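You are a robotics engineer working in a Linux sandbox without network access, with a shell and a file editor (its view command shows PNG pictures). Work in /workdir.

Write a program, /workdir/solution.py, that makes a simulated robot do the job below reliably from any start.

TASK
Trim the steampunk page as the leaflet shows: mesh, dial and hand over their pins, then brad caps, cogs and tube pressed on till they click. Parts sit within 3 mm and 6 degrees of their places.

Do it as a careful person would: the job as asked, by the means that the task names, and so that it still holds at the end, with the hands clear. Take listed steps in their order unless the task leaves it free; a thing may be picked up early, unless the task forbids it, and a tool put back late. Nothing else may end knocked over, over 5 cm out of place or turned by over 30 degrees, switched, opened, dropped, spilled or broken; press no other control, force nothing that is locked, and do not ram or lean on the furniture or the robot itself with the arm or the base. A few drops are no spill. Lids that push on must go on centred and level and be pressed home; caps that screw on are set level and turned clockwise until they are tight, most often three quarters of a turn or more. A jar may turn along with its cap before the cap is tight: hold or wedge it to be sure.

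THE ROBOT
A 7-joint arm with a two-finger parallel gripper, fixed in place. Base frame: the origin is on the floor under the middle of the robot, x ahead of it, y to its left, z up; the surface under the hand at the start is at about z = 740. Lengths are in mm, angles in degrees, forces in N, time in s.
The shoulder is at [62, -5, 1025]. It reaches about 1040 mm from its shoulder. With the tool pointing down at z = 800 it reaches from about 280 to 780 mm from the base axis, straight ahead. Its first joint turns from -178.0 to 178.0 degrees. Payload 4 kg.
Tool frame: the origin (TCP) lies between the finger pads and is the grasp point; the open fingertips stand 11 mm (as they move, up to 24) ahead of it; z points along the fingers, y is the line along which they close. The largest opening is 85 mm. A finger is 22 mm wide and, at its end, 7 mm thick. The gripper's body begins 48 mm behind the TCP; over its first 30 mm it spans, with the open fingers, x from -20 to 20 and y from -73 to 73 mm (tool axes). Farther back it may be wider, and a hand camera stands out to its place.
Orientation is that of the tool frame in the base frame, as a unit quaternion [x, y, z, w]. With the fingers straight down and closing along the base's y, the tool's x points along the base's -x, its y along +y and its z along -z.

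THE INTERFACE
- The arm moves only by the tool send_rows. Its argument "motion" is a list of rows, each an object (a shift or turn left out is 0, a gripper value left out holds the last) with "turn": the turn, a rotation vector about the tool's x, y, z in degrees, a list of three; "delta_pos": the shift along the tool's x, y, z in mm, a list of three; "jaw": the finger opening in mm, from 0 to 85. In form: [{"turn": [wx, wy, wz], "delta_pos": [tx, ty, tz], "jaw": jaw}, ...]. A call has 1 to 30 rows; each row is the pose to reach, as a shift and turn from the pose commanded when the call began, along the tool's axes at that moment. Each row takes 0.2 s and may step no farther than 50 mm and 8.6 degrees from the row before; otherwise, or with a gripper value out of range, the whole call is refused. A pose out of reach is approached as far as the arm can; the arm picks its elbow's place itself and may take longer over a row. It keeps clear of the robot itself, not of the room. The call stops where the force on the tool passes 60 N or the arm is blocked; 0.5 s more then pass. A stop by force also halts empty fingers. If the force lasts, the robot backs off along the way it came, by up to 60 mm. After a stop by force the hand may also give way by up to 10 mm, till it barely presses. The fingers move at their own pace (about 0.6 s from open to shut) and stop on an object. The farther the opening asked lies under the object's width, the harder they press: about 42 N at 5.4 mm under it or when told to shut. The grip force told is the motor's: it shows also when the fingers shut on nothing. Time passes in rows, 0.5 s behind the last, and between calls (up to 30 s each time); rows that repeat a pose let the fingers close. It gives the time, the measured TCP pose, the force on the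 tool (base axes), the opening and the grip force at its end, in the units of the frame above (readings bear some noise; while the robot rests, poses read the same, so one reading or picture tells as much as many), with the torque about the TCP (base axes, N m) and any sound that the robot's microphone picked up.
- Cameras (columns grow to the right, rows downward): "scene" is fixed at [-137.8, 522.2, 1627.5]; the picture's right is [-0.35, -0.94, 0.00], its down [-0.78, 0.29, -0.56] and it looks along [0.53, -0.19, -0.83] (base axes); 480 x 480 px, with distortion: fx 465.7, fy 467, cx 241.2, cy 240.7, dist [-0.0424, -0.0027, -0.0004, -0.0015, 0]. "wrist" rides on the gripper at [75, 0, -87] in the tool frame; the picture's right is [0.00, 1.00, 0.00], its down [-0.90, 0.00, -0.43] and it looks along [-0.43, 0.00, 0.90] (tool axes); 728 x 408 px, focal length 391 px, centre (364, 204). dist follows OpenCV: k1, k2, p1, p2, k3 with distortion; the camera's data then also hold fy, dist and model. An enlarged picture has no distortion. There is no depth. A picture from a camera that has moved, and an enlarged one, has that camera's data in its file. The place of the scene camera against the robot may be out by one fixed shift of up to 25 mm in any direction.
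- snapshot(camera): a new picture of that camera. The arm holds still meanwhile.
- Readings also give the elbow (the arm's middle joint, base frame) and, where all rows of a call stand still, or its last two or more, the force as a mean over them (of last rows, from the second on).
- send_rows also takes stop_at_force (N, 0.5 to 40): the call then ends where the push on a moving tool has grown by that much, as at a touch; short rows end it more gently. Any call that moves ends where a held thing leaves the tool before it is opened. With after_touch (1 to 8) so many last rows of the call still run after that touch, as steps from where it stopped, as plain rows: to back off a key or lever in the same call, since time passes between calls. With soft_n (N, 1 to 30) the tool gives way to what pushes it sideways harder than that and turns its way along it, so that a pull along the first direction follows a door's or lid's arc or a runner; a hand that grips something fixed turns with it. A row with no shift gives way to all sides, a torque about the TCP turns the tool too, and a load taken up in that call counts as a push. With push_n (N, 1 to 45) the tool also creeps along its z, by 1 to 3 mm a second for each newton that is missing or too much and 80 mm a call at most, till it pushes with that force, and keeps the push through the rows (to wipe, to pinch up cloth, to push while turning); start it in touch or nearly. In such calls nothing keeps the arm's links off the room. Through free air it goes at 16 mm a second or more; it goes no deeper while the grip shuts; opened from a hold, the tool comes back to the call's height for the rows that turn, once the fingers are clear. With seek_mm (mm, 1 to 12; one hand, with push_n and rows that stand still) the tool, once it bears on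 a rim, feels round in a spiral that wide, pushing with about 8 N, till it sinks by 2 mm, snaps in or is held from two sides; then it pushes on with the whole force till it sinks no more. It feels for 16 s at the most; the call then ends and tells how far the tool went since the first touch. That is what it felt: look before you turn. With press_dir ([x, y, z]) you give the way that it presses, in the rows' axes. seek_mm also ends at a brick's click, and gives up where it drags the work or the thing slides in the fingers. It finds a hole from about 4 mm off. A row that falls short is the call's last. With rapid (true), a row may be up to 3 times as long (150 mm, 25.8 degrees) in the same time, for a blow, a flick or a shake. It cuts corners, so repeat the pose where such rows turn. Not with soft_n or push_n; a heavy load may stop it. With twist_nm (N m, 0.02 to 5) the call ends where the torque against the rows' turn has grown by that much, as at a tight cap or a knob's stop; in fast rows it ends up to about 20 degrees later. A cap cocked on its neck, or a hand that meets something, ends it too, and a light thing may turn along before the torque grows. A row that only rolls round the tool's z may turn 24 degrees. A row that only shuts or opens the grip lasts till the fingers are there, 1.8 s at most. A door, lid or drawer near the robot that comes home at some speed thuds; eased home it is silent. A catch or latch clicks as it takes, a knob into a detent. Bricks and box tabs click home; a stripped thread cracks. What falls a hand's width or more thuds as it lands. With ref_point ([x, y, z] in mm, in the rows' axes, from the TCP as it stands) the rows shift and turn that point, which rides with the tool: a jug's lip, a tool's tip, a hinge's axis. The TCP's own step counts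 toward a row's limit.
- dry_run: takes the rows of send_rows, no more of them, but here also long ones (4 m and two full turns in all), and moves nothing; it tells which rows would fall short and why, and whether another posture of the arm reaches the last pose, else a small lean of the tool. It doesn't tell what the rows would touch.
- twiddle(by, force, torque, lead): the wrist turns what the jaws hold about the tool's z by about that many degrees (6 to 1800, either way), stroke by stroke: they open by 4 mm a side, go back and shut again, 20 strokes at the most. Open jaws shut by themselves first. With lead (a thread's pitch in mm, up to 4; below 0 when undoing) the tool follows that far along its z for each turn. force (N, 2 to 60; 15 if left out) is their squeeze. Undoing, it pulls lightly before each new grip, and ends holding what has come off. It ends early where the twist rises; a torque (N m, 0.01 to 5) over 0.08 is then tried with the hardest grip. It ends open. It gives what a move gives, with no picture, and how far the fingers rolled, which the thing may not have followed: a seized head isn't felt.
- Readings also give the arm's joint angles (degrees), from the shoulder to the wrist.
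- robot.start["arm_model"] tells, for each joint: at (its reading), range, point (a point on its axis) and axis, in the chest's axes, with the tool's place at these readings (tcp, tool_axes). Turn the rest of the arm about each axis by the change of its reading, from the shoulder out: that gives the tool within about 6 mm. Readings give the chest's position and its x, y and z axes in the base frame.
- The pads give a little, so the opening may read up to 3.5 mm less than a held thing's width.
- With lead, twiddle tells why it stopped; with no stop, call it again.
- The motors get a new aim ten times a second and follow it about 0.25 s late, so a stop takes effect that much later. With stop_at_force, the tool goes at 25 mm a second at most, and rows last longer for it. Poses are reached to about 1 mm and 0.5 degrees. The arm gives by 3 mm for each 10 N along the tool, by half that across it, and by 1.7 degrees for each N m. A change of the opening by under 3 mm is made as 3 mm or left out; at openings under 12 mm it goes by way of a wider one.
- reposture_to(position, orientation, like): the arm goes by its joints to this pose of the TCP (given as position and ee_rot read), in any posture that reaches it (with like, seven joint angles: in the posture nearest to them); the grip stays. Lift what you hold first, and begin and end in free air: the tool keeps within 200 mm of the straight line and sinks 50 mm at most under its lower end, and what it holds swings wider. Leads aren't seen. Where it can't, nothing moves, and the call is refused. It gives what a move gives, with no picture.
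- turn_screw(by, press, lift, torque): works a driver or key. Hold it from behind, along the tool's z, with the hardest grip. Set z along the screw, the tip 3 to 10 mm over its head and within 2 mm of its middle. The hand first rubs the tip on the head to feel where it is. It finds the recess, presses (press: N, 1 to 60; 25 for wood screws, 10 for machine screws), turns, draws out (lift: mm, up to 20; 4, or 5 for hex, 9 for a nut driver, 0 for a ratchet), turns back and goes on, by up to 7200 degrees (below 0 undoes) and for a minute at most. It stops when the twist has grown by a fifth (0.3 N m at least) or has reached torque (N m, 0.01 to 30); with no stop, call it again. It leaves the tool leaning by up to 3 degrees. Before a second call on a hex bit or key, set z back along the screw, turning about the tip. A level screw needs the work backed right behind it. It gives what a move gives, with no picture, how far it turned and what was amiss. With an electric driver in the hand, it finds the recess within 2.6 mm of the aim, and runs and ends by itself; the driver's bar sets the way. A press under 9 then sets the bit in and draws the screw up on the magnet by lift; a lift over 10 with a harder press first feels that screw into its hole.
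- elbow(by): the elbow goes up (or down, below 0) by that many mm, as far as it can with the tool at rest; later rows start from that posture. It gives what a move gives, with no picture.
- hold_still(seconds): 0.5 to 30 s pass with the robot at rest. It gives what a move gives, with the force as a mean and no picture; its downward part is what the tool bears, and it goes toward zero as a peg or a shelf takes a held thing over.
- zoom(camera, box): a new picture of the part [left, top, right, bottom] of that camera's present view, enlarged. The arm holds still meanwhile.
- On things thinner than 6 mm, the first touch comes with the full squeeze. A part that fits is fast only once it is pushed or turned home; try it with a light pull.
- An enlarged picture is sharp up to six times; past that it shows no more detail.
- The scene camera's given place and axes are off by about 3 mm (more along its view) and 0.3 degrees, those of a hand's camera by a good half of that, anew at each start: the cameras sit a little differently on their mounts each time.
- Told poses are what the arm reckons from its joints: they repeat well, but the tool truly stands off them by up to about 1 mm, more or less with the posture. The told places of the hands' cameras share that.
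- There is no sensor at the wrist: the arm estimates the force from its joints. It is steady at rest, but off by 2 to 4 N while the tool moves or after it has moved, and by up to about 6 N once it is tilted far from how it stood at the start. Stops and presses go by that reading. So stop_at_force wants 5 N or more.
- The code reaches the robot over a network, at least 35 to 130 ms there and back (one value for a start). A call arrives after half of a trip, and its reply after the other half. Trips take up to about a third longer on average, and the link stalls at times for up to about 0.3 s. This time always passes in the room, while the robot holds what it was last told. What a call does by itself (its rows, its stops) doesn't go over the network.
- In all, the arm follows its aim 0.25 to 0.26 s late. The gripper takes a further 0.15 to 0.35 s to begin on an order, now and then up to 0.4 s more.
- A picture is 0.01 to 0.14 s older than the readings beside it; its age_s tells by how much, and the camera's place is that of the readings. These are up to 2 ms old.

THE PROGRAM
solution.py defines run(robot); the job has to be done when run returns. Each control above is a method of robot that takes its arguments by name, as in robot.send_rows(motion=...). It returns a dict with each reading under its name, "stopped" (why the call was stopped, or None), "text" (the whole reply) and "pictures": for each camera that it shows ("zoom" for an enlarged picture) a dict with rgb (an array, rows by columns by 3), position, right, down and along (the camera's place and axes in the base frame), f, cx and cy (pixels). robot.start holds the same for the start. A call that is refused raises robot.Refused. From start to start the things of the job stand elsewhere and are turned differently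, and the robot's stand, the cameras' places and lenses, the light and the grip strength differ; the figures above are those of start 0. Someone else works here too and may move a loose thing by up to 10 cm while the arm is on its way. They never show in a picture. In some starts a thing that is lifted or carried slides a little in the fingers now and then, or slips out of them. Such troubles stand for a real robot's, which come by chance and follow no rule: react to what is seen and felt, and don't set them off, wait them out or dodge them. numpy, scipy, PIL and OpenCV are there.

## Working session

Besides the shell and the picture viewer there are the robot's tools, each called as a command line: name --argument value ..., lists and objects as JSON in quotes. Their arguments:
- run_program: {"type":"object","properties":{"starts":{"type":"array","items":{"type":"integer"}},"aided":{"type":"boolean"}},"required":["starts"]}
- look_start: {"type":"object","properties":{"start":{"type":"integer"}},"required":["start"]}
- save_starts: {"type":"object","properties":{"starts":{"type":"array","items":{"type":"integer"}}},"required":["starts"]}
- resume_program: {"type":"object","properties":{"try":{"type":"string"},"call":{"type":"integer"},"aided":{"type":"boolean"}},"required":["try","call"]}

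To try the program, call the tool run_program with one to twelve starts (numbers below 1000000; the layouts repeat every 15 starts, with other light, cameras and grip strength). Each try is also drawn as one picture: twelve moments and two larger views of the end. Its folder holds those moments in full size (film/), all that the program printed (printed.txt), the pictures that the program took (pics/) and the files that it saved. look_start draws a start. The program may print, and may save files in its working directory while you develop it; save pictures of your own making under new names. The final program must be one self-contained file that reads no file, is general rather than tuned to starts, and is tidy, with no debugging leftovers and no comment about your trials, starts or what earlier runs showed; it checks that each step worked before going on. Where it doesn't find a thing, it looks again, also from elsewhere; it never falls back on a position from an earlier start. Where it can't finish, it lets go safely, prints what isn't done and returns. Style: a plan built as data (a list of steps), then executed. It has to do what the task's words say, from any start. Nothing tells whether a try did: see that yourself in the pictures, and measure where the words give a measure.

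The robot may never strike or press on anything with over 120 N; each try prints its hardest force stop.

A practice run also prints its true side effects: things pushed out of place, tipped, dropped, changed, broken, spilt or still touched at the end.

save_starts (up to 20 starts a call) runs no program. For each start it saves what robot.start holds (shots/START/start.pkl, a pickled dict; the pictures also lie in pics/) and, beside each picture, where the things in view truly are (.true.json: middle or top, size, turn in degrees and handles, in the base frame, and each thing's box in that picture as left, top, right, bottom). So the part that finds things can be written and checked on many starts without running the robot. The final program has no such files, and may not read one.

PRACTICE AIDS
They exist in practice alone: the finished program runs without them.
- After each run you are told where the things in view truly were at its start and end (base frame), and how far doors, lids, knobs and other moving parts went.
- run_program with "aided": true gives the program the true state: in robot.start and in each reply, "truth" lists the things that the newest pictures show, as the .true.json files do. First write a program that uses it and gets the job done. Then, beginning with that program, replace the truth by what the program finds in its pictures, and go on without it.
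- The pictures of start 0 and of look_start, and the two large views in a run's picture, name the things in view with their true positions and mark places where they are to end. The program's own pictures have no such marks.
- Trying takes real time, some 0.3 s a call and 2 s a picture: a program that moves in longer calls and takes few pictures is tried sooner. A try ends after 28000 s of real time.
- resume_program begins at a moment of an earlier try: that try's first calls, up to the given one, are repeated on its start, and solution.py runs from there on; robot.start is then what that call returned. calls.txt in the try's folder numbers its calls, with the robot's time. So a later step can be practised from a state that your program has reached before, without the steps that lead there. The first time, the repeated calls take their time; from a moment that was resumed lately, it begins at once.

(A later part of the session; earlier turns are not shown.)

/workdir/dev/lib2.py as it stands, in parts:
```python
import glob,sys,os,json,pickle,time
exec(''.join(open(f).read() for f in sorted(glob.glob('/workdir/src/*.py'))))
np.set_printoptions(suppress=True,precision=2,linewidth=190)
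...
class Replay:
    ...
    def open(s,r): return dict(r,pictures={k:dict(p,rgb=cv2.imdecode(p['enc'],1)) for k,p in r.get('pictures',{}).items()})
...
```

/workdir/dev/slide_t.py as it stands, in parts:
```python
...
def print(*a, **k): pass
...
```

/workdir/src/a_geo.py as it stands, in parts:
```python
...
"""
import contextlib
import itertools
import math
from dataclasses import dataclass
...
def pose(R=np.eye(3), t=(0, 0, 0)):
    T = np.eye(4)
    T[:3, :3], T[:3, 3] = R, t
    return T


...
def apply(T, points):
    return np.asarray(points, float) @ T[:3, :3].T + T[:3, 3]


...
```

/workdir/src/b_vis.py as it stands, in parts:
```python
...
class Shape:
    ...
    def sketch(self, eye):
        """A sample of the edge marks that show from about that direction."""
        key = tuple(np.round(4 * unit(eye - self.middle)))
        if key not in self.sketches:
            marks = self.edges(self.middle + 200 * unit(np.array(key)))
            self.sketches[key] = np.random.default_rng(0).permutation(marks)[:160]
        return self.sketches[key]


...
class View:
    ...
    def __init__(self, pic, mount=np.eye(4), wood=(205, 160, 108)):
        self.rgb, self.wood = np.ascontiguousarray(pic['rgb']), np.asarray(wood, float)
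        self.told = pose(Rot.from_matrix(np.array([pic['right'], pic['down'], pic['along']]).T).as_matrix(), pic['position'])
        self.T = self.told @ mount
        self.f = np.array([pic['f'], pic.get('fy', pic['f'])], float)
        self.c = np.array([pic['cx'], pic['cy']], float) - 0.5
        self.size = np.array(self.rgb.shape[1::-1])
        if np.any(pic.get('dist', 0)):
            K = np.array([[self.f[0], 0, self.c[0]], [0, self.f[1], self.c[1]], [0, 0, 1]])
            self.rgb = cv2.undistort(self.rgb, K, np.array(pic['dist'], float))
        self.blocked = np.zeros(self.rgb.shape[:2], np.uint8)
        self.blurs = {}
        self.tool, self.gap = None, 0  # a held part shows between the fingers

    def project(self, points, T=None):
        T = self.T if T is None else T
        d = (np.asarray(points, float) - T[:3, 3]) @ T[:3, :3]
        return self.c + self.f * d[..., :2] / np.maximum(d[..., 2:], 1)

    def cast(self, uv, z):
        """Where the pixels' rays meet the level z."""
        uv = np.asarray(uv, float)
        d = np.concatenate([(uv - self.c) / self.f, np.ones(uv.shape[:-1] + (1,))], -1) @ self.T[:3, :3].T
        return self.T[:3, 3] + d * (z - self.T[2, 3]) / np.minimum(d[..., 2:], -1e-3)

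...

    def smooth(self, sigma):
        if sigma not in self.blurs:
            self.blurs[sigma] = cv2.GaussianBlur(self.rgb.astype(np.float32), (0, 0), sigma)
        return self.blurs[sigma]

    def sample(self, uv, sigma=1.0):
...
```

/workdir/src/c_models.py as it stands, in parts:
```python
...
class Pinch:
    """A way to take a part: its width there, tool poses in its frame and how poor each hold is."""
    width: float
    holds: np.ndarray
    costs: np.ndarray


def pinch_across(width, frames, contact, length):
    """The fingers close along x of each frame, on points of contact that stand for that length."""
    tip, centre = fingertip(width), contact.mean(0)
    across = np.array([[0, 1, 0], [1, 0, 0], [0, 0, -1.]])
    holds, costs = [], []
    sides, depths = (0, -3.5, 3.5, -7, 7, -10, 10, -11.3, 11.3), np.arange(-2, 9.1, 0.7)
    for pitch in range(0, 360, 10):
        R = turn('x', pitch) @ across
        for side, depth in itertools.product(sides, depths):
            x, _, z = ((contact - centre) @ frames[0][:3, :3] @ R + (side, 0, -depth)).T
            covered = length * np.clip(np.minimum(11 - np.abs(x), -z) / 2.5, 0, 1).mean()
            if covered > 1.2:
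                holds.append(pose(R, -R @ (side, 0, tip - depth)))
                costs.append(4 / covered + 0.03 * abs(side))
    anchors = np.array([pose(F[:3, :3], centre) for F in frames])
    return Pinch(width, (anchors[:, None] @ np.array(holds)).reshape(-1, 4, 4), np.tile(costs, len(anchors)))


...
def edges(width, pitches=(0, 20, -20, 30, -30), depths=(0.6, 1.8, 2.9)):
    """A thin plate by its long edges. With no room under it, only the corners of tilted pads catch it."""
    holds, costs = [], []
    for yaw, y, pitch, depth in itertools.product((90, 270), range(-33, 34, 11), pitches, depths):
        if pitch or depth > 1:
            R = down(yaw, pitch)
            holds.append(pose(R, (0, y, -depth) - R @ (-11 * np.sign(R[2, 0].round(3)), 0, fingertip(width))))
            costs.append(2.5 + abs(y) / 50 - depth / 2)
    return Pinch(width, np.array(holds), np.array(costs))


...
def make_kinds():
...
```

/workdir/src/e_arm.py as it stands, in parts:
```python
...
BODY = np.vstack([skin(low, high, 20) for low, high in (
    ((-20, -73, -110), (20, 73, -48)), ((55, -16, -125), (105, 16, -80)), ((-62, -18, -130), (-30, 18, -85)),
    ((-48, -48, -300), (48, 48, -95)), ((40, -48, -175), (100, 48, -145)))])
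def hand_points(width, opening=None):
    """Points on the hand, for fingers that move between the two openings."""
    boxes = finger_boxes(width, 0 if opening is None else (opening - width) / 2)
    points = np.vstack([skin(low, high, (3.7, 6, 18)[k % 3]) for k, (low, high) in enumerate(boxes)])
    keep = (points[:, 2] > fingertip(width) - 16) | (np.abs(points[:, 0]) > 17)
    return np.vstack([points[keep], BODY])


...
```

run_program --starts '[105,106,107,108,109,110,111,112,113,114,117]'

```text
start 105: the program did not end by itself; ended at 142 s after 76 calls; force stops 0; side effects: none; picture: runs/047_start105/film.png
truly, at the start (base frame, mm): stiffened mesh patch middle [308.0, 576.0, 758.0], turned -45.0 degrees; pocket watch dial middle [688.0, 269.0, 750.0], turned -66.0 degrees; red watch hand middle [594.0, 278.0, 753.0], turned 61.0 degrees; silver brad cap middle [289.0, 280.0, 746.0], turned -18.0 degrees; silver brad cap middle [377.0, 234.0, 755.0], turned -11.0 degrees; silver brad cap middle [544.0, 173.0, 755.0], turned -108.0 degrees; large page cog middle [237.0, 491.0, 756.0], turned 62.0 degrees; middle page cog middle [182.0, 639.0, 756.0], turned 32.0 degrees; small page cog middle [153.0, 475.0, 756.0], turned 42.0 degrees; teal glitter tube middle [269.0, 714.0, 756.0], turned 140.0 degrees
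truly, at the end (base frame, mm): stiffened mesh patch middle [368.0, 474.0, 754.0], turned -45.0 degrees; pocket watch dial middle [471.0, 423.0, 770.0], turned -56.0 degrees; red watch hand middle [594.0, 278.0, 753.0], turned 61.0 degrees; silver brad cap middle [289.0, 280.0, 746.0], turned -18.0 degrees; silver brad cap middle [377.0, 234.0, 755.0], turned -11.0 degrees; silver brad cap middle [544.0, 173.0, 755.0], turned -108.0 degrees; large page cog middle [237.0, 491.0, 756.0], turned 62.0 degrees; middle page cog middle [182.0, 639.0, 756.0], turned 32.0 degrees; small page cog middle [153.0, 475.0, 756.0], turned 42.0 degrees; teal glitter tube middle [269.0, 714.0, 756.0], turned 140.0 degrees; mesh-printed board page middle [378.0, 414.0, 763.0], turned -45.0 degrees; page project board middle [378.0, 414.0, 748.0], turned -45.0 degrees

start 106: the program ran to its end; ended at 691 s after 415 calls; force stops 0; side effects: none; picture: runs/047_start106/film.png
truly, at the start (base frame, mm): stiffened mesh patch middle [272.0, 682.0, 758.0], turned -45.0 degrees; pocket watch dial middle [548.0, 509.0, 753.0], turned 146.0 degrees; red watch hand middle [598.0, 428.0, 753.0], turned 91.0 degrees; silver brad cap middle [168.0, 516.0, 755.0], turned 55.0 degrees; silver brad cap middle [447.0, 287.0, 755.0], turned -113.0 degrees; silver brad cap middle [482.0, 225.0, 755.0], turned -132.0 degrees; large page cog middle [377.0, 320.0, 756.0], turned -92.0 degrees; middle page cog middle [132.0, 581.0, 756.0], turned 102.0 degrees; small page cog middle [251.0, 393.0, 752.0], turned -142.0 degrees; teal glitter tube middle [209.0, 741.0, 756.0], turned -137.0 degrees; mesh-printed board page middle [343.0, 520.0, 763.0], turned -45.0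 degrees; page project board middle [343.0, 520.0, 748.0], turned -45.0 degrees
truly, at the end (base frame, mm): stiffened mesh patch middle [333.0, 580.0, 754.0], turned -45.0 degrees; pocket watch dial middle [421.0, 541.0, 757.0], turned -45.0 degrees; red watch hand middle [424.0, 533.0, 765.0], turned -15.0 degrees; silver brad cap middle [358.0, 606.0, 761.0], turned 65.0 degrees; silver brad cap middle [307.0, 555.0, 761.0], turned -33.0 degrees; silver brad cap middle [415.0, 536.0, 775.0], turned -130.0 degrees; large page cog middle [329.0, 435.0, 762.0], turned -105.0 degrees; middle page cog middle [329.0, 483.0, 762.0], turned -45.0 degrees; small page cog middle [363.0, 477.0, 762.0], turned 113.0 degrees; teal glitter tube middle [248.0, 490.0, 764.0], turned 135.0 degrees; mesh-printed board page middle [343.0, 520.0, 763.0], turned -45.0 degrees; page project board middle [343.0, 520.0, 748.0], turned -45.0 degrees; page leaflet middle [547.0, 795.0, 873.0], turned -46.0 degrees
The page is trimmed.

start 107: the program ran to its end; ended at 694 s after 409 calls; force stops 0; side effects: none; picture: runs/047_start107/film.png
truly, at the start (base frame, mm): stiffened mesh patch middle [272.0, 612.0, 758.0], turned -45.0 degrees; pocket watch dial middle [551.0, 367.0, 753.0], turned 84.0 degrees; red watch hand middle [638.0, 353.0, 753.0], turned 33.0 degrees; silver brad cap middle [288.0, 271.0, 746.0], turned 141.0 degrees; silver brad cap middle [371.0, 297.0, 755.0], turned -173.0 degrees; silver brad cap middle [338.0, 253.0, 755.0], turned 146.0 degrees; large page cog middle [117.0, 526.0, 756.0], turned 95.0 degrees; middle page cog middle [27.0, 591.0, 752.0], turned -79.0 degrees; small page cog middle [212.0, 628.0, 756.0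], turned 121.0 degrees; teal glitter tube middle [169.0, 801.0, 747.0], turned -143.0 degrees; mesh-printed board page middle [343.0, 449.0, 763.0], turned -45.0 degrees; page project board middle [343.0, 449.0, 748.0], turned -45.0 degrees
truly, at the end (base frame, mm): stiffened mesh patch middle [332.0, 510.0, 754.0], turned -45.0 degrees; pocket watch dial middle [421.0, 470.0, 757.0], turned -45.0 degrees; red watch hand middle [423.0, 462.0, 765.0], turned -18.0 degrees; silver brad cap middle [358.0, 535.0, 761.0], turned 123.0 degrees; silver brad cap middle [415.0, 465.0, 775.0], turned 97.0 degrees; silver brad cap middle [307.0, 484.0, 761.0], turned 50.0 degrees; large page cog middle [329.0, 365.0, 762.0], turned 75.0 degrees; middle page cog middle [329.0, 412.0, 762.0], turned -45.0 degrees; small page cog middle [363.0, 406.0, 762.0], turned -5.0 degrees; teal glitter tube middle [248.0, 420.0, 764.0], turned 135.0 degrees; mesh-printed board page middle [343.0, 449.0, 763.0], turned -45.0 degrees; page project board middle [343.0, 449.0, 748.0], turned -45.0 degrees; page leaflet middle [569.0, 700.0, 873.0], turned -62.0 degrees
The page is trimmed.

start 108: the program ran to its end; ended at 689 s after 415 calls; force stops 0; side effects: none; picture: runs/047_start108/film.png
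truly, at the start (base frame, mm): stiffened mesh patch middle [308.0, 576.0, 758.0], turned -45.0 degrees; pocket watch dial middle [605.0, 403.0, 751.0], turned 47.0 degrees; red watch hand middle [572.0, 297.0, 753.0], turned 21.0 degrees; silver brad cap middle [460.0, 197.0, 755.0], turned -73.0 degrees; silver brad cap middle [409.0, 247.0, 755.0], turned 106.0 degrees; silver brad cap middle [423.0, 185.0, 755.0], turned 57.0 degrees; large page cog middle [244.0, 517.0, 756.0], turned -36.0 degrees; middle page cog middle [130.0, 468.0, 756.0], turned -135.0 degrees; small page cog middle [84.0, 569.0, 753.0], turned -5.0 degrees; teal glitter tube middle [306.0, 731.0, 751.0], turned -126.0 degrees; mesh-printed board page middle [378.0, 414.0, 763.0], turned -45.0 degrees; page project board middle [378.0, 414.0, 748.0], turned -45.0 degrees
truly, at the end (base frame, mm): stiffened mesh patch middle [368.0, 475.0, 754.0], turned -45.0 degrees; pocket watch dial middle [455.0, 435.0, 757.0], turned -44.0 degrees; red watch hand middle [459.0, 427.0, 765.0], turned -14.0 degrees; silver brad cap middle [393.0, 499.0, 761.0], turned -120.0 degrees; silver brad cap middle [450.0, 429.0, 775.0], turned -106.0 degrees; silver brad cap middle [342.0, 449.0, 761.0], turned -18.0 degrees; large page cog middle [364.0, 329.0, 762.0], turned -105.0 degrees; middle page cog middle [364.0, 377.0, 762.0], turned -45.0 degrees; small page cog middle [398.0, 371.0, 762.0], turned -163.0 degrees; teal glitter tube middle [283.0, 384.0, 764.0], turned 135.0 degrees; mesh-printed board page middle [378.0, 414.0, 763.0], turned -45.0 degrees; page project board middle [378.0, 414.0, 748.0], turned -45.0 degrees; page leaflet middle [605.0, 636.0, 873.0], turned -49.0 degrees
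The page is trimmed.

start 109: the program ran to its end; ended at 765 s after 430 calls; force stops 0; side effects: none; picture: runs/047_start109/film.png
truly, at the start (base frame, mm): stiffened mesh patch middle [525.0, 190.0, 758.0], turned -90.0 degrees; pocket watch dial middle [606.0, -275.0, 753.0], turned 153.0 degrees; red watch hand middle [558.0, -199.0, 753.0], turned -14.0 degrees; silver brad cap middle [296.0, 71.0, 746.0], turned -36.0 degrees; silver brad cap middle [302.0, 12.0, 746.0], turned 114.0 degrees; silver brad cap middle [347.0, -282.0, 755.0], turned 88.0 degrees; large page cog middle [413.0, -131.0, 756.0], turned 22.0 degrees; middle page cog middle [494.0, 332.0, 756.0], turned 161.0 degrees; small page cog middle [296.0, 153.0, 747.0], turned -10.0 degrees; teal glitter tube middle [567.0, 266.0, 756.0], turned -38.0 degrees; mesh-printed board page middle [460.0, 25.0, 763.0], turned -90.0 degrees; page project board middle [460.0, 25.0, 748.0], turned -90.0 degrees
truly, at the end (base frame, mm): stiffened mesh patch middle [495.0, 75.0, 754.0], turned -90.0 degrees; pocket watch dial middle [529.0, -15.0, 757.0], turned -90.0 degrees; red watch hand middle [527.0, -22.0, 765.0], turned -58.0 degrees; silver brad cap middle [522.0, -15.0, 775.0], turned -117.0 degrees; silver brad cap middle [459.0, 75.0, 761.0], turned 36.0 degrees; silver brad cap middle [531.0, 75.0, 761.0], turned 36.0 degrees; large page cog middle [390.0, -25.0, 762.0], turned -90.0 degrees; middle page cog middle [424.0, 8.0, 762.0], turned -90.0 degrees; small page cog middle [444.0, -20.0, 762.0], turned -50.0 degrees; teal glitter tube middle [372.0, 71.0, 764.0], turned 90.0 degrees; mesh-printed board page middle [460.0, 25.0, 763.0], turned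 -90.0 degrees; page project board middle [460.0, 25.0, 748.0], turned -90.0 degrees; page leaflet middle [793.0, -51.0, 873.0], turned -82.0 degrees
The page is trimmed.

start 110: the program did not end by itself; ended at 168 s after 86 calls; force stops 0; side effects: none; picture: runs/047_start110/film.png
truly, at the start (base frame, mm): stiffened mesh patch middle [308.0, 647.0, 758.0], turned -45.0 degrees; pocket watch dial middle [607.0, 392.0, 753.0], turned 102.0 degrees; red watch hand middle [612.0, 468.0, 745.0], turned -40.0 degrees; silver brad cap middle [530.0, 210.0, 755.0], turned 95.0 degrees; silver brad cap middle [491.0, 195.0, 755.0], turned 126.0 degrees; silver brad cap middle [433.0, 311.0, 755.0], turned -141.0 degrees; large page cog middle [176.0, 665.0, 756.0], turned -110.0 degrees; middle page cog middle [133.0, 510.0, 753.0], turned 15.0 degrees; small page cog middle [57.0, 613.0, 752.0], turned -172.0 degrees; teal glitter tube middle [282.0, 812.0, 747.0], turned 148.0 degrees; mesh-printed board page middle [378.0, 484.0, 763.0], turned -45.0 degrees
truly, at the end (base frame, mm): stiffened mesh patch middle [368.0, 544.0, 754.0], turned -45.0 degrees; pocket watch dial middle [456.0, 505.0, 757.0], turned -45.0 degrees; red watch hand middle [612.0, 468.0, 745.0], turned -40.0 degrees; silver brad cap middle [530.0, 210.0, 755.0], turned 95.0 degrees; silver brad cap middle [491.0, 195.0, 755.0], turned 126.0 degrees; silver brad cap middle [433.0, 311.0, 755.0], turned -141.0 degrees; large page cog middle [176.0, 665.0, 756.0], turned -110.0 degrees; middle page cog middle [133.0, 510.0, 753.0], turned 15.0 degrees; small page cog middle [57.0, 613.0, 752.0], turned -172.0 degrees; teal glitter tube middle [282.0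, 812.0, 747.0], turned 148.0 degrees; mesh-printed board page middle [378.0, 484.0, 763.0], turned -45.0 degrees; page project board middle [378.0, 484.0, 748.0], turned -45.0 degrees; page leaflet middle [639.0, 683.0, 873.0], turned -28.0 degrees

start 111: the program ran to its end; ended at 754 s after 447 calls; force stops 0; side effects: none; picture: runs/047_start111/film.png
truly, at the start (base frame, mm): stiffened mesh patch middle [272.0, 682.0, 758.0], turned -45.0 degrees; pocket watch dial middle [519.0, 479.0, 753.0], turned -148.0 degrees; red watch hand middle [610.0, 440.0, 753.0], turned 49.0 degrees; silver brad cap middle [475.0, 218.0, 755.0], turned 174.0 degrees; silver brad cap middle [405.0, 415.0, 755.0], turned 93.0 degrees; silver brad cap middle [438.0, 325.0, 755.0], turned -148.0 degrees; large page cog middle [166.0, 556.0, 756.0], turned -171.0 degrees; middle page cog middle [103.0, 687.0, 756.0], turned -108.0 degrees; small page cog middle [124.0, 755.0, 752.0], turned 138.0 degrees; teal glitter tube middle [202.0, 789.0, 756.0], turned -132.0 degrees; mesh-printed board page middle [343.0, 520.0, 763.0], turned -45.0 degrees; page project board middle [343.0, 520.0, 748.0], turned -45.0 degrees
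truly, at the end (base frame, mm): stiffened mesh patch middle [332.0, 581.0, 754.0], turned -45.0 degrees; pocket watch dial middle [420.0, 541.0, 757.0], turned -44.0 degrees; red watch hand middle [423.0, 534.0, 765.0], turned -14.0 degrees; silver brad cap middle [307.0, 555.0, 761.0], turned 22.0 degrees; silver brad cap middle [415.0, 536.0, 775.0], turned -175.0 degrees; silver brad cap middle [358.0, 606.0, 761.0], turned -168.0 degrees; large page cog middle [329.0, 435.0, 762.0], turned -165.0 degrees; middle page cog middle [329.0, 483.0, 762.0], turned -45.0 degrees; small page cog middle [363.0, 477.0, 762.0], turned -124.0 degrees; teal glitter tube middle [248.0, 491.0, 764.0], turned -45.0 degrees; mesh-printed board page middle [343.0, 520.0, 763.0], turned -45.0 degrees; page project board middle [343.0, 520.0, 748.0], turned -45.0 degrees; page leaflet middle [588.0, 694.0, 873.0], turned -37.0 degrees
The page is trimmed.

start 112: the program ran to its end; ended at 793 s after 469 calls; force stops 0; side effects: none; picture: runs/047_start112/film.png
truly, at the start (base frame, mm): stiffened mesh patch middle [237.0, 576.0, 758.0], turned -45.0 degrees; pocket watch dial middle [612.0, 268.0, 751.0], turned -128.0 degrees; red watch hand middle [570.0, 355.0, 753.0], turned 101.0 degrees; silver brad cap middle [387.0, 164.0, 755.0], turned -107.0 degrees; silver brad cap middle [403.0, 212.0, 755.0], turned 11.0 degrees; silver brad cap middle [354.0, 273.0, 755.0], turned 137.0 degrees; large page cog middle [60.0, 448.0, 755.0], turned 162.0 degrees; middle page cog middle [31.0, 563.0, 756.0], turned 9.0 degrees; small page cog middle [143.0, 601.0, 756.0], turned -9.0 degrees; teal glitter tube middle [138.0, 705.0, 747.0], turned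 -126.0 degrees; mesh-printed board page middle [308.0, 414.0, 763.0], turned -45.0 degrees; page project board middle [308.0, 414.0, 748.0], turned -45.0 degrees; page leaflet middle [497.0, 673.0, 873.0], turned -51.0 degrees
truly, at the end (base frame, mm): stiffened mesh patch middle [297.0, 474.0, 754.0], turned -45.0 degrees; pocket watch dial middle [385.0, 434.0, 757.0], turned -46.0 degrees; red watch hand middle [389.0, 427.0, 765.0], turned -17.0 degrees; silver brad cap middle [272.0, 449.0, 761.0], turned 136.0 degrees; silver brad cap middle [380.0, 429.0, 775.0], turned -111.0 degrees; silver brad cap middle [323.0, 499.0, 761.0], turned 73.0 degrees; large page cog middle [294.0, 329.0, 762.0], turned 135.0 degrees; middle page cog middle [294.0, 377.0, 762.0], turned -45.0 degrees; small page cog middle [328.0, 371.0, 762.0], turned -125.0 degrees; teal glitter tube middle [213.0, 384.0, 764.0], turned 135.0 degrees; mesh-printed board page middle [308.0, 414.0, 763.0], turned -45.0 degrees; page project board middle [308.0, 414.0, 748.0], turned -45.0 degrees; page leaflet middle [497.0, 673.0, 873.0], turned -51.0 degrees
The page is trimmed.

start 113: the program ran to its end; ended at 701 s after 415 calls; force stops 0; side effects: none; picture: runs/047_start113/film.png
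truly, at the start (base frame, mm): stiffened mesh patch middle [308.0, 576.0, 758.0], turned -45.0 degrees; pocket watch dial middle [543.0, 345.0, 753.0], turned -45.0 degrees; red watch hand middle [632.0, 315.0, 753.0], turned 104.0 degrees; silver brad cap middle [426.0, 246.0, 755.0], turned -68.0 degrees; silver brad cap middle [535.0, 116.0, 746.0], turned 142.0 degrees; silver brad cap middle [345.0, 225.0, 746.0], turned -162.0 degrees; large page cog middle [109.0, 455.0, 753.0], turned 156.0 degrees; middle page cog middle [191.0, 436.0, 756.0], turned -160.0 degrees; small page cog middle [158.0, 648.0, 752.0], turned -143.0 degrees; teal glitter tube middle [274.0, 731.0, 754.0], turned -126.0 degrees; mesh-printed board page middle [378.0, 414.0, 763.0], turned -45.0 degrees; page project board middle [378.0, 414.0, 748.0], turned -45.0 degrees
truly, at the end (base frame, mm): stiffened mesh patch middle [368.0, 474.0, 754.0], turned -45.0 degrees; pocket watch dial middle [456.0, 435.0, 757.0], turned -45.0 degrees; red watch hand middle [460.0, 427.0, 765.0], turned -15.0 degrees; silver brad cap middle [451.0, 429.0, 775.0], turned -35.0 degrees; silver brad cap middle [394.0, 499.0, 761.0], turned -101.0 degrees; silver brad cap middle [343.0, 448.0, 761.0], turned 167.0 degrees; large page cog middle [365.0, 329.0, 762.0], turned 75.0 degrees; middle page cog middle [365.0, 376.0, 762.0], turned -45.0 degrees; small page cog middle [399.0, 370.0, 762.0], turned -164.0 degrees; teal glitter tube middle [284.0, 384.0, 764.0], turned -45.0 degrees; mesh-printed board page middle [379.0, 414.0, 763.0], turned -45.0 degrees; page project board middle [378.0, 414.0, 748.0], turned -45.0 degrees; page leaflet middle [643.0, 583.0, 873.0], turned -50.0 degrees
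The page is trimmed.

start 114: the program did not end by itself; ended at 47 s after 26 calls; force stops 0; side effects: none; picture: runs/047_start114/film.png
truly, at the start (base frame, mm): stiffened mesh patch middle [237.0, 647.0, 758.0], turned -45.0 degrees; pocket watch dial middle [526.0, 441.0, 753.0], turned 152.0 degrees; red watch hand middle [489.0, 376.0, 753.0], turned -43.0 degrees; silver brad cap middle [187.0, 373.0, 746.0], turned 23.0 degrees; silver brad cap middle [480.0, 299.0, 755.0], turned 127.0 degrees; silver brad cap middle [433.0, 319.0, 755.0], turned 180.0 degrees; large page cog middle [37.0, 576.0, 756.0], turned -136.0 degrees; middle page cog middle [11.0, 653.0, 747.0], turned 143.0 degrees; small page cog middle [114.0, 465.0, 754.0], turned 72.0 degrees; teal glitter tube middle [235.0, 829.0, 747.0], turned 177.0 degrees
truly, at the end (base frame, mm): stiffened mesh patch middle [237.0, 647.0, 758.0], turned -45.0 degrees; pocket watch dial middle [526.0, 441.0, 753.0], turned 152.0 degrees; red watch hand middle [489.0, 376.0, 753.0], turned -43.0 degrees; silver brad cap middle [187.0, 373.0, 746.0], turned 23.0 degrees; silver brad cap middle [480.0, 299.0, 755.0], turned 127.0 degrees; silver brad cap middle [433.0, 319.0, 755.0], turned 180.0 degrees; large page cog middle [37.0, 576.0, 756.0], turned -136.0 degrees; middle page cog middle [11.0, 653.0, 747.0], turned 143.0 degrees; small page cog middle [114.0, 465.0, 754.0], turned 72.0 degrees; teal glitter tube middle [235.0, 829.0, 747.0], turned 177.0 degrees; mesh-printed board page middle [308.0, 484.0, 763.0], turned -45.0 degrees; page project board middle [308.0, 484.0, 748.0], turned -45.0 degrees; page leaflet middle [433.0, 798.0, 873.0], turned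 -46.0 degrees

start 117: the program ran to its end; ended at 749 s after 417 calls; force stops 0; side effects: none; picture: runs/047_start117/film.png
truly, at the start (base frame, mm): stiffened mesh patch middle [272.0, 541.0, 758.0], turned -45.0 degrees; pocket watch dial middle [644.0, 283.0, 753.0], turned 113.0 degrees; red watch hand middle [435.0, 508.0, 749.0], turned 24.0 degrees; silver brad cap middle [384.0, 237.0, 755.0], turned -25.0 degrees; silver brad cap middle [344.0, 201.0, 755.0], turned 133.0 degrees; silver brad cap middle [446.0, 100.0, 755.0], turned -31.0 degrees; large page cog middle [111.0, 378.0, 752.0], turned -46.0 degrees; middle page cog middle [146.0, 563.0, 756.0], turned 122.0 degrees; small page cog middle [91.0, 459.0, 756.0], turned 34.0 degrees; teal glitter tube middle [179.0, 676.0, 752.0], turned -27.0 degrees; mesh-printed board page middle [343.0, 378.0, 763.0], turned -45.0 degrees; page project board middle [343.0, 378.0, 748.0], turned -45.0 degrees
truly, at the end (base frame, mm): stiffened mesh patch middle [333.0, 439.0, 754.0], turned -45.0 degrees; pocket watch dial middle [421.0, 400.0, 757.0], turned -44.0 degrees; red watch hand middle [424.0, 392.0, 765.0], turned -16.0 degrees; silver brad cap middle [358.0, 464.0, 761.0], turned -153.0 degrees; silver brad cap middle [415.0, 394.0, 775.0], turned 15.0 degrees; silver brad cap middle [307.0, 413.0, 761.0], turned -159.0 degrees; large page cog middle [329.0, 294.0, 762.0], turned -105.0 degrees; middle page cog middle [329.0, 341.0, 762.0], turned -45.0 degrees; small page cog middle [363.0, 335.0, 762.0], turned -84.0 degrees; teal glitter tube middle [248.0, 349.0, 764.0], turned 135.0 degrees; mesh-printed board page middle [343.0, 379.0, 763.0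], turned -45.0 degrees; page project board middle [343.0, 378.0, 748.0], turned -45.0 degrees; page leaflet middle [641.0, 545.0, 873.0], turned -44.0 degrees
The page is trimmed.
```

```bash
cd /workdir; for s in 105 110 114; do echo "== $s"; ls -la --time-style=full-iso runs/047_start$s | cut -c24-; cat runs/047_start$s/printed.txt; tail -4 runs/047_start$s/calls.txt; ls -la --time-style=full-iso runs/047_start$s/pics | tail -2 | cut -c24-; done; for s in 106 107 108 109 111 112 113 117; do stat -c '%y %n' runs/047_start$s/film.png; done; free -m; dmesg 2>/dev/null | tail; cat /sys/fs/cgroup/memory.events /sys/fs/cgroup/memory.max /sys/fs/cgroup/memory.peak 2>/dev/null; ps aux --sort=-rss | head -5 | cut -c1-200; df -h /workdir /tmp; du -sh runs
```

```text
== 105

ent    4096 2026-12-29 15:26:41.139903663 +0000 .
ent    4096 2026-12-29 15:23:49.147896408 +0000 ..
ent    1414 1970-01-01 00:00:00.000000000 +0000 calls.txt
ent    4096 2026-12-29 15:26:41.127903662 +0000 film
ent 1218428 1970-01-01 00:00:00.000000000 +0000 film.png
ent    4096 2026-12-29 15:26:21.843039799 +0000 pics
ent       0 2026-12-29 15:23:10.395894774 +0000 printed.txt
ent   88268 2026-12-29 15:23:10.114935245 +0000 solution.py
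73 139.6 s send_rows
74 139.7 s zoom
75 142.1 s send_rows
76 142.2 s zoom
t    200 1970-01-01 00:00:00.000000000 +0000 095_zoom.json
t 396167 1970-01-01 00:00:00.000000000 +0000 095_zoom.png
== 110

ent    4096 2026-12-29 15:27:36.063905979 +0000 .
ent    4096 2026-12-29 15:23:49.147896408 +0000 ..
ent    1610 1970-01-01 00:00:00.000000000 +0000 calls.txt
ent    4096 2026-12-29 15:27:36.051905979 +0000 film
ent 1156909 1970-01-01 00:00:00.000000000 +0000 film.png
ent    4096 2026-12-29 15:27:20.552929782 +0000 pics
ent       0 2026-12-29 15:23:30.625321065 +0000 printed.txt
ent   88268 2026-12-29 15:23:30.309916199 +0000 solution.py
83 165.7 s send_rows
84 165.8 s zoom
85 168.2 s send_rows
86 168.3 s zoom
t    201 1970-01-01 00:00:00.000000000 +0000 108_zoom.json
t 368951 1970-01-01 00:00:00.000000000 +0000 108_zoom.png
== 114

ent    4096 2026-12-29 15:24:42.015898638 +0000 .
ent    4096 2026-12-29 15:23:49.147896408 +0000 ..
ent     471 1970-01-01 00:00:00.000000000 +0000 calls.txt
ent    4096 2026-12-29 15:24:41.731898626 +0000 film
ent 1165488 1970-01-01 00:00:00.000000000 +0000 film.png
ent    4096 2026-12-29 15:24:14.769219839 +0000 pics
ent       0 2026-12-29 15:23:29.390941502 +0000 printed.txt
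ent   88268 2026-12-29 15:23:29.107457239 +0000 solution.py
23 45.1 s send_rows
24 45.1 s zoom
25 46.9 s send_rows
26 47.0 s zoom
t    195 1970-01-01 00:00:00.000000000 +0000 033_zoom.json
t 419594 1970-01-01 00:00:00.000000000 +0000 033_zoom.png
1970-01-01 00:00:00.000000000 +0000 runs/047_start106/film.png
1970-01-01 00:00:00.000000000 +0000 runs/047_start107/film.png
1970-01-01 00:00:00.000000000 +0000 runs/047_start108/film.png
1970-01-01 00:00:00.000000000 +0000 runs/047_start109/film.png
1970-01-01 00:00:00.000000000 +0000 runs/047_start111/film.png
1970-01-01 00:00:00.000000000 +0000 runs/047_start112/film.png
1970-01-01 00:00:00.000000000 +0000 runs/047_start113/film.png
1970-01-01 00:00:00.000000000 +0000 runs/047_start117/film.png
               total        used        free      shared  buff/cache   available
Mem:            3984         356        3534          13         316        3627
Swap:              0           0           0
USER       PID %CPU %MEM    VSZ   RSS TTY      STAT START   TIME COMMAND
root         1  0.3  0.3  66088 14020 ?        S<Ll 04:58   2:28 /process_api --firecracker-init --addr 0.0.0.0:2024 --max-ws-buffer-size 32768 --block-local-connections --log-vsock-port 5002 --contro
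agent     9162  0.0  0.1   7112  4180 ?        R    15:42   0:00 ps aux --sort=-rss
agent     9164  0.0  0.0   7696  3392 ?        S    15:42   0:00 cut -c1-200
Filesystem      Size  Used Avail Use% Mounted on
/dev/vda        252G  8.6G   73G  11% /
/dev/vda        252G  8.6G   73G  11% /
7.0G	runs
```

```bash
cd /workdir && cp -r src src_bak_047 && python - <<'E'
def sub(p,old,new):
    p='/workdir/src/'+p
    s=open(p).read(); assert s.count(old)==1,(p,old,s.count(old)); open(p,'w').write(s.replace(old,new))
sub('a_geo.py','import contextlib\n','import contextlib\nimport functools\n')
# pictures
sub('b_vis.py','''        self.blurs = {}
''','')
sub('b_vis.py','''    def smooth(self, sigma):
        if sigma not in self.blurs:
            self.blurs[sigma] = cv2.GaussianBlur(self.rgb.astype(np.float32), (0, 0), sigma)
        return self.blurs[sigma]
''','''    @functools.lru_cache(maxsize=6)
    def smooth(self, sigma):
        return cv2.GaussianBlur(self.rgb.astype(np.float32), (0, 0), sigma)
''')
sub('b_vis.py','''    def cast(self, uv, z):''','''    def grid(self, T, xs, ys):
        """The pixels of a grid in the plane z = 0 of the frame T, a row for each of the ys."""
        return np.array([self.project(apply(T, np.c_[xs, np.full((len(xs), 2), (y, 0))])) for y in ys], np.float32)

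    def cast(self, uv, z):''')
sub('b_vis.py','permutation(marks)[:160]','permutation(marks)[:160].copy()')
# grips
sub('c_models.py','''    """A way to take a part: its width there, tool poses in its frame and how poor each hold is."""
    width: float
    holds: np.ndarray
    costs: np.ndarray
''','''    """A way to take a part: its width there, frames on it, tool poses in each frame and how poor each hold is."""
    width: float
    frames: np.ndarray
    holds: np.ndarray
    costs: np.ndarray
''')
sub('c_models.py','''    anchors = np.array([pose(F[:3, :3], centre) for F in frames])
    return Pinch(width, (anchors[:, None] @ np.array(holds)).reshape(-1, 4, 4), np.tile(costs, len(anchors)))
''','''    return Pinch(width, np.array([pose(F[:3, :3], centre) for F in frames]), np.array(holds), np.array(costs))
''')
sub('c_models.py','return Pinch(width, np.array(holds), np.array(costs))','return Pinch(width, np.array([pose()]), np.array(holds), np.array(costs))')
E
grep -n "#DEV" src/f_h_grip.py src/f_g_ground.py src/b_vis.py | cut -c1-160; python - <<'E'
exec(open('/workdir/dev/lib2.py').read())
print(len(hand_points(13.6,24.6)),len(hand_points(85)),len(BODY))
for k in make_kinds().values(): print(k.name,len(k.points),[(len(p.frames),len(p.holds)) for p in k.pinches],k.shape.cells.nbytes)
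E
```

```text
src/f_h_grip.py:86:    print('   grip cost %.2f' % limit, best and (slant(-(thing.T @ best.hold)[:3, 2]).round(), slant(-(best.seat @ best.hold)[:3, 2]).round()
862 820 528
mesh 1340 [(1, 196)] 991575
dial 1158 [(36, 3600)] 2292300
large cog 1351 [(36, 3930)] 2979301
middle cog 943 [(36, 3930)] 1650660
tube 208 [(36, 4496), (2, 4728)] 853200
small cog 393 [(36, 3930)] 820755
hand 309 [(36, 3722), (2, 5040)] 258445
cap 278 [(36, 4044)] 190800
```

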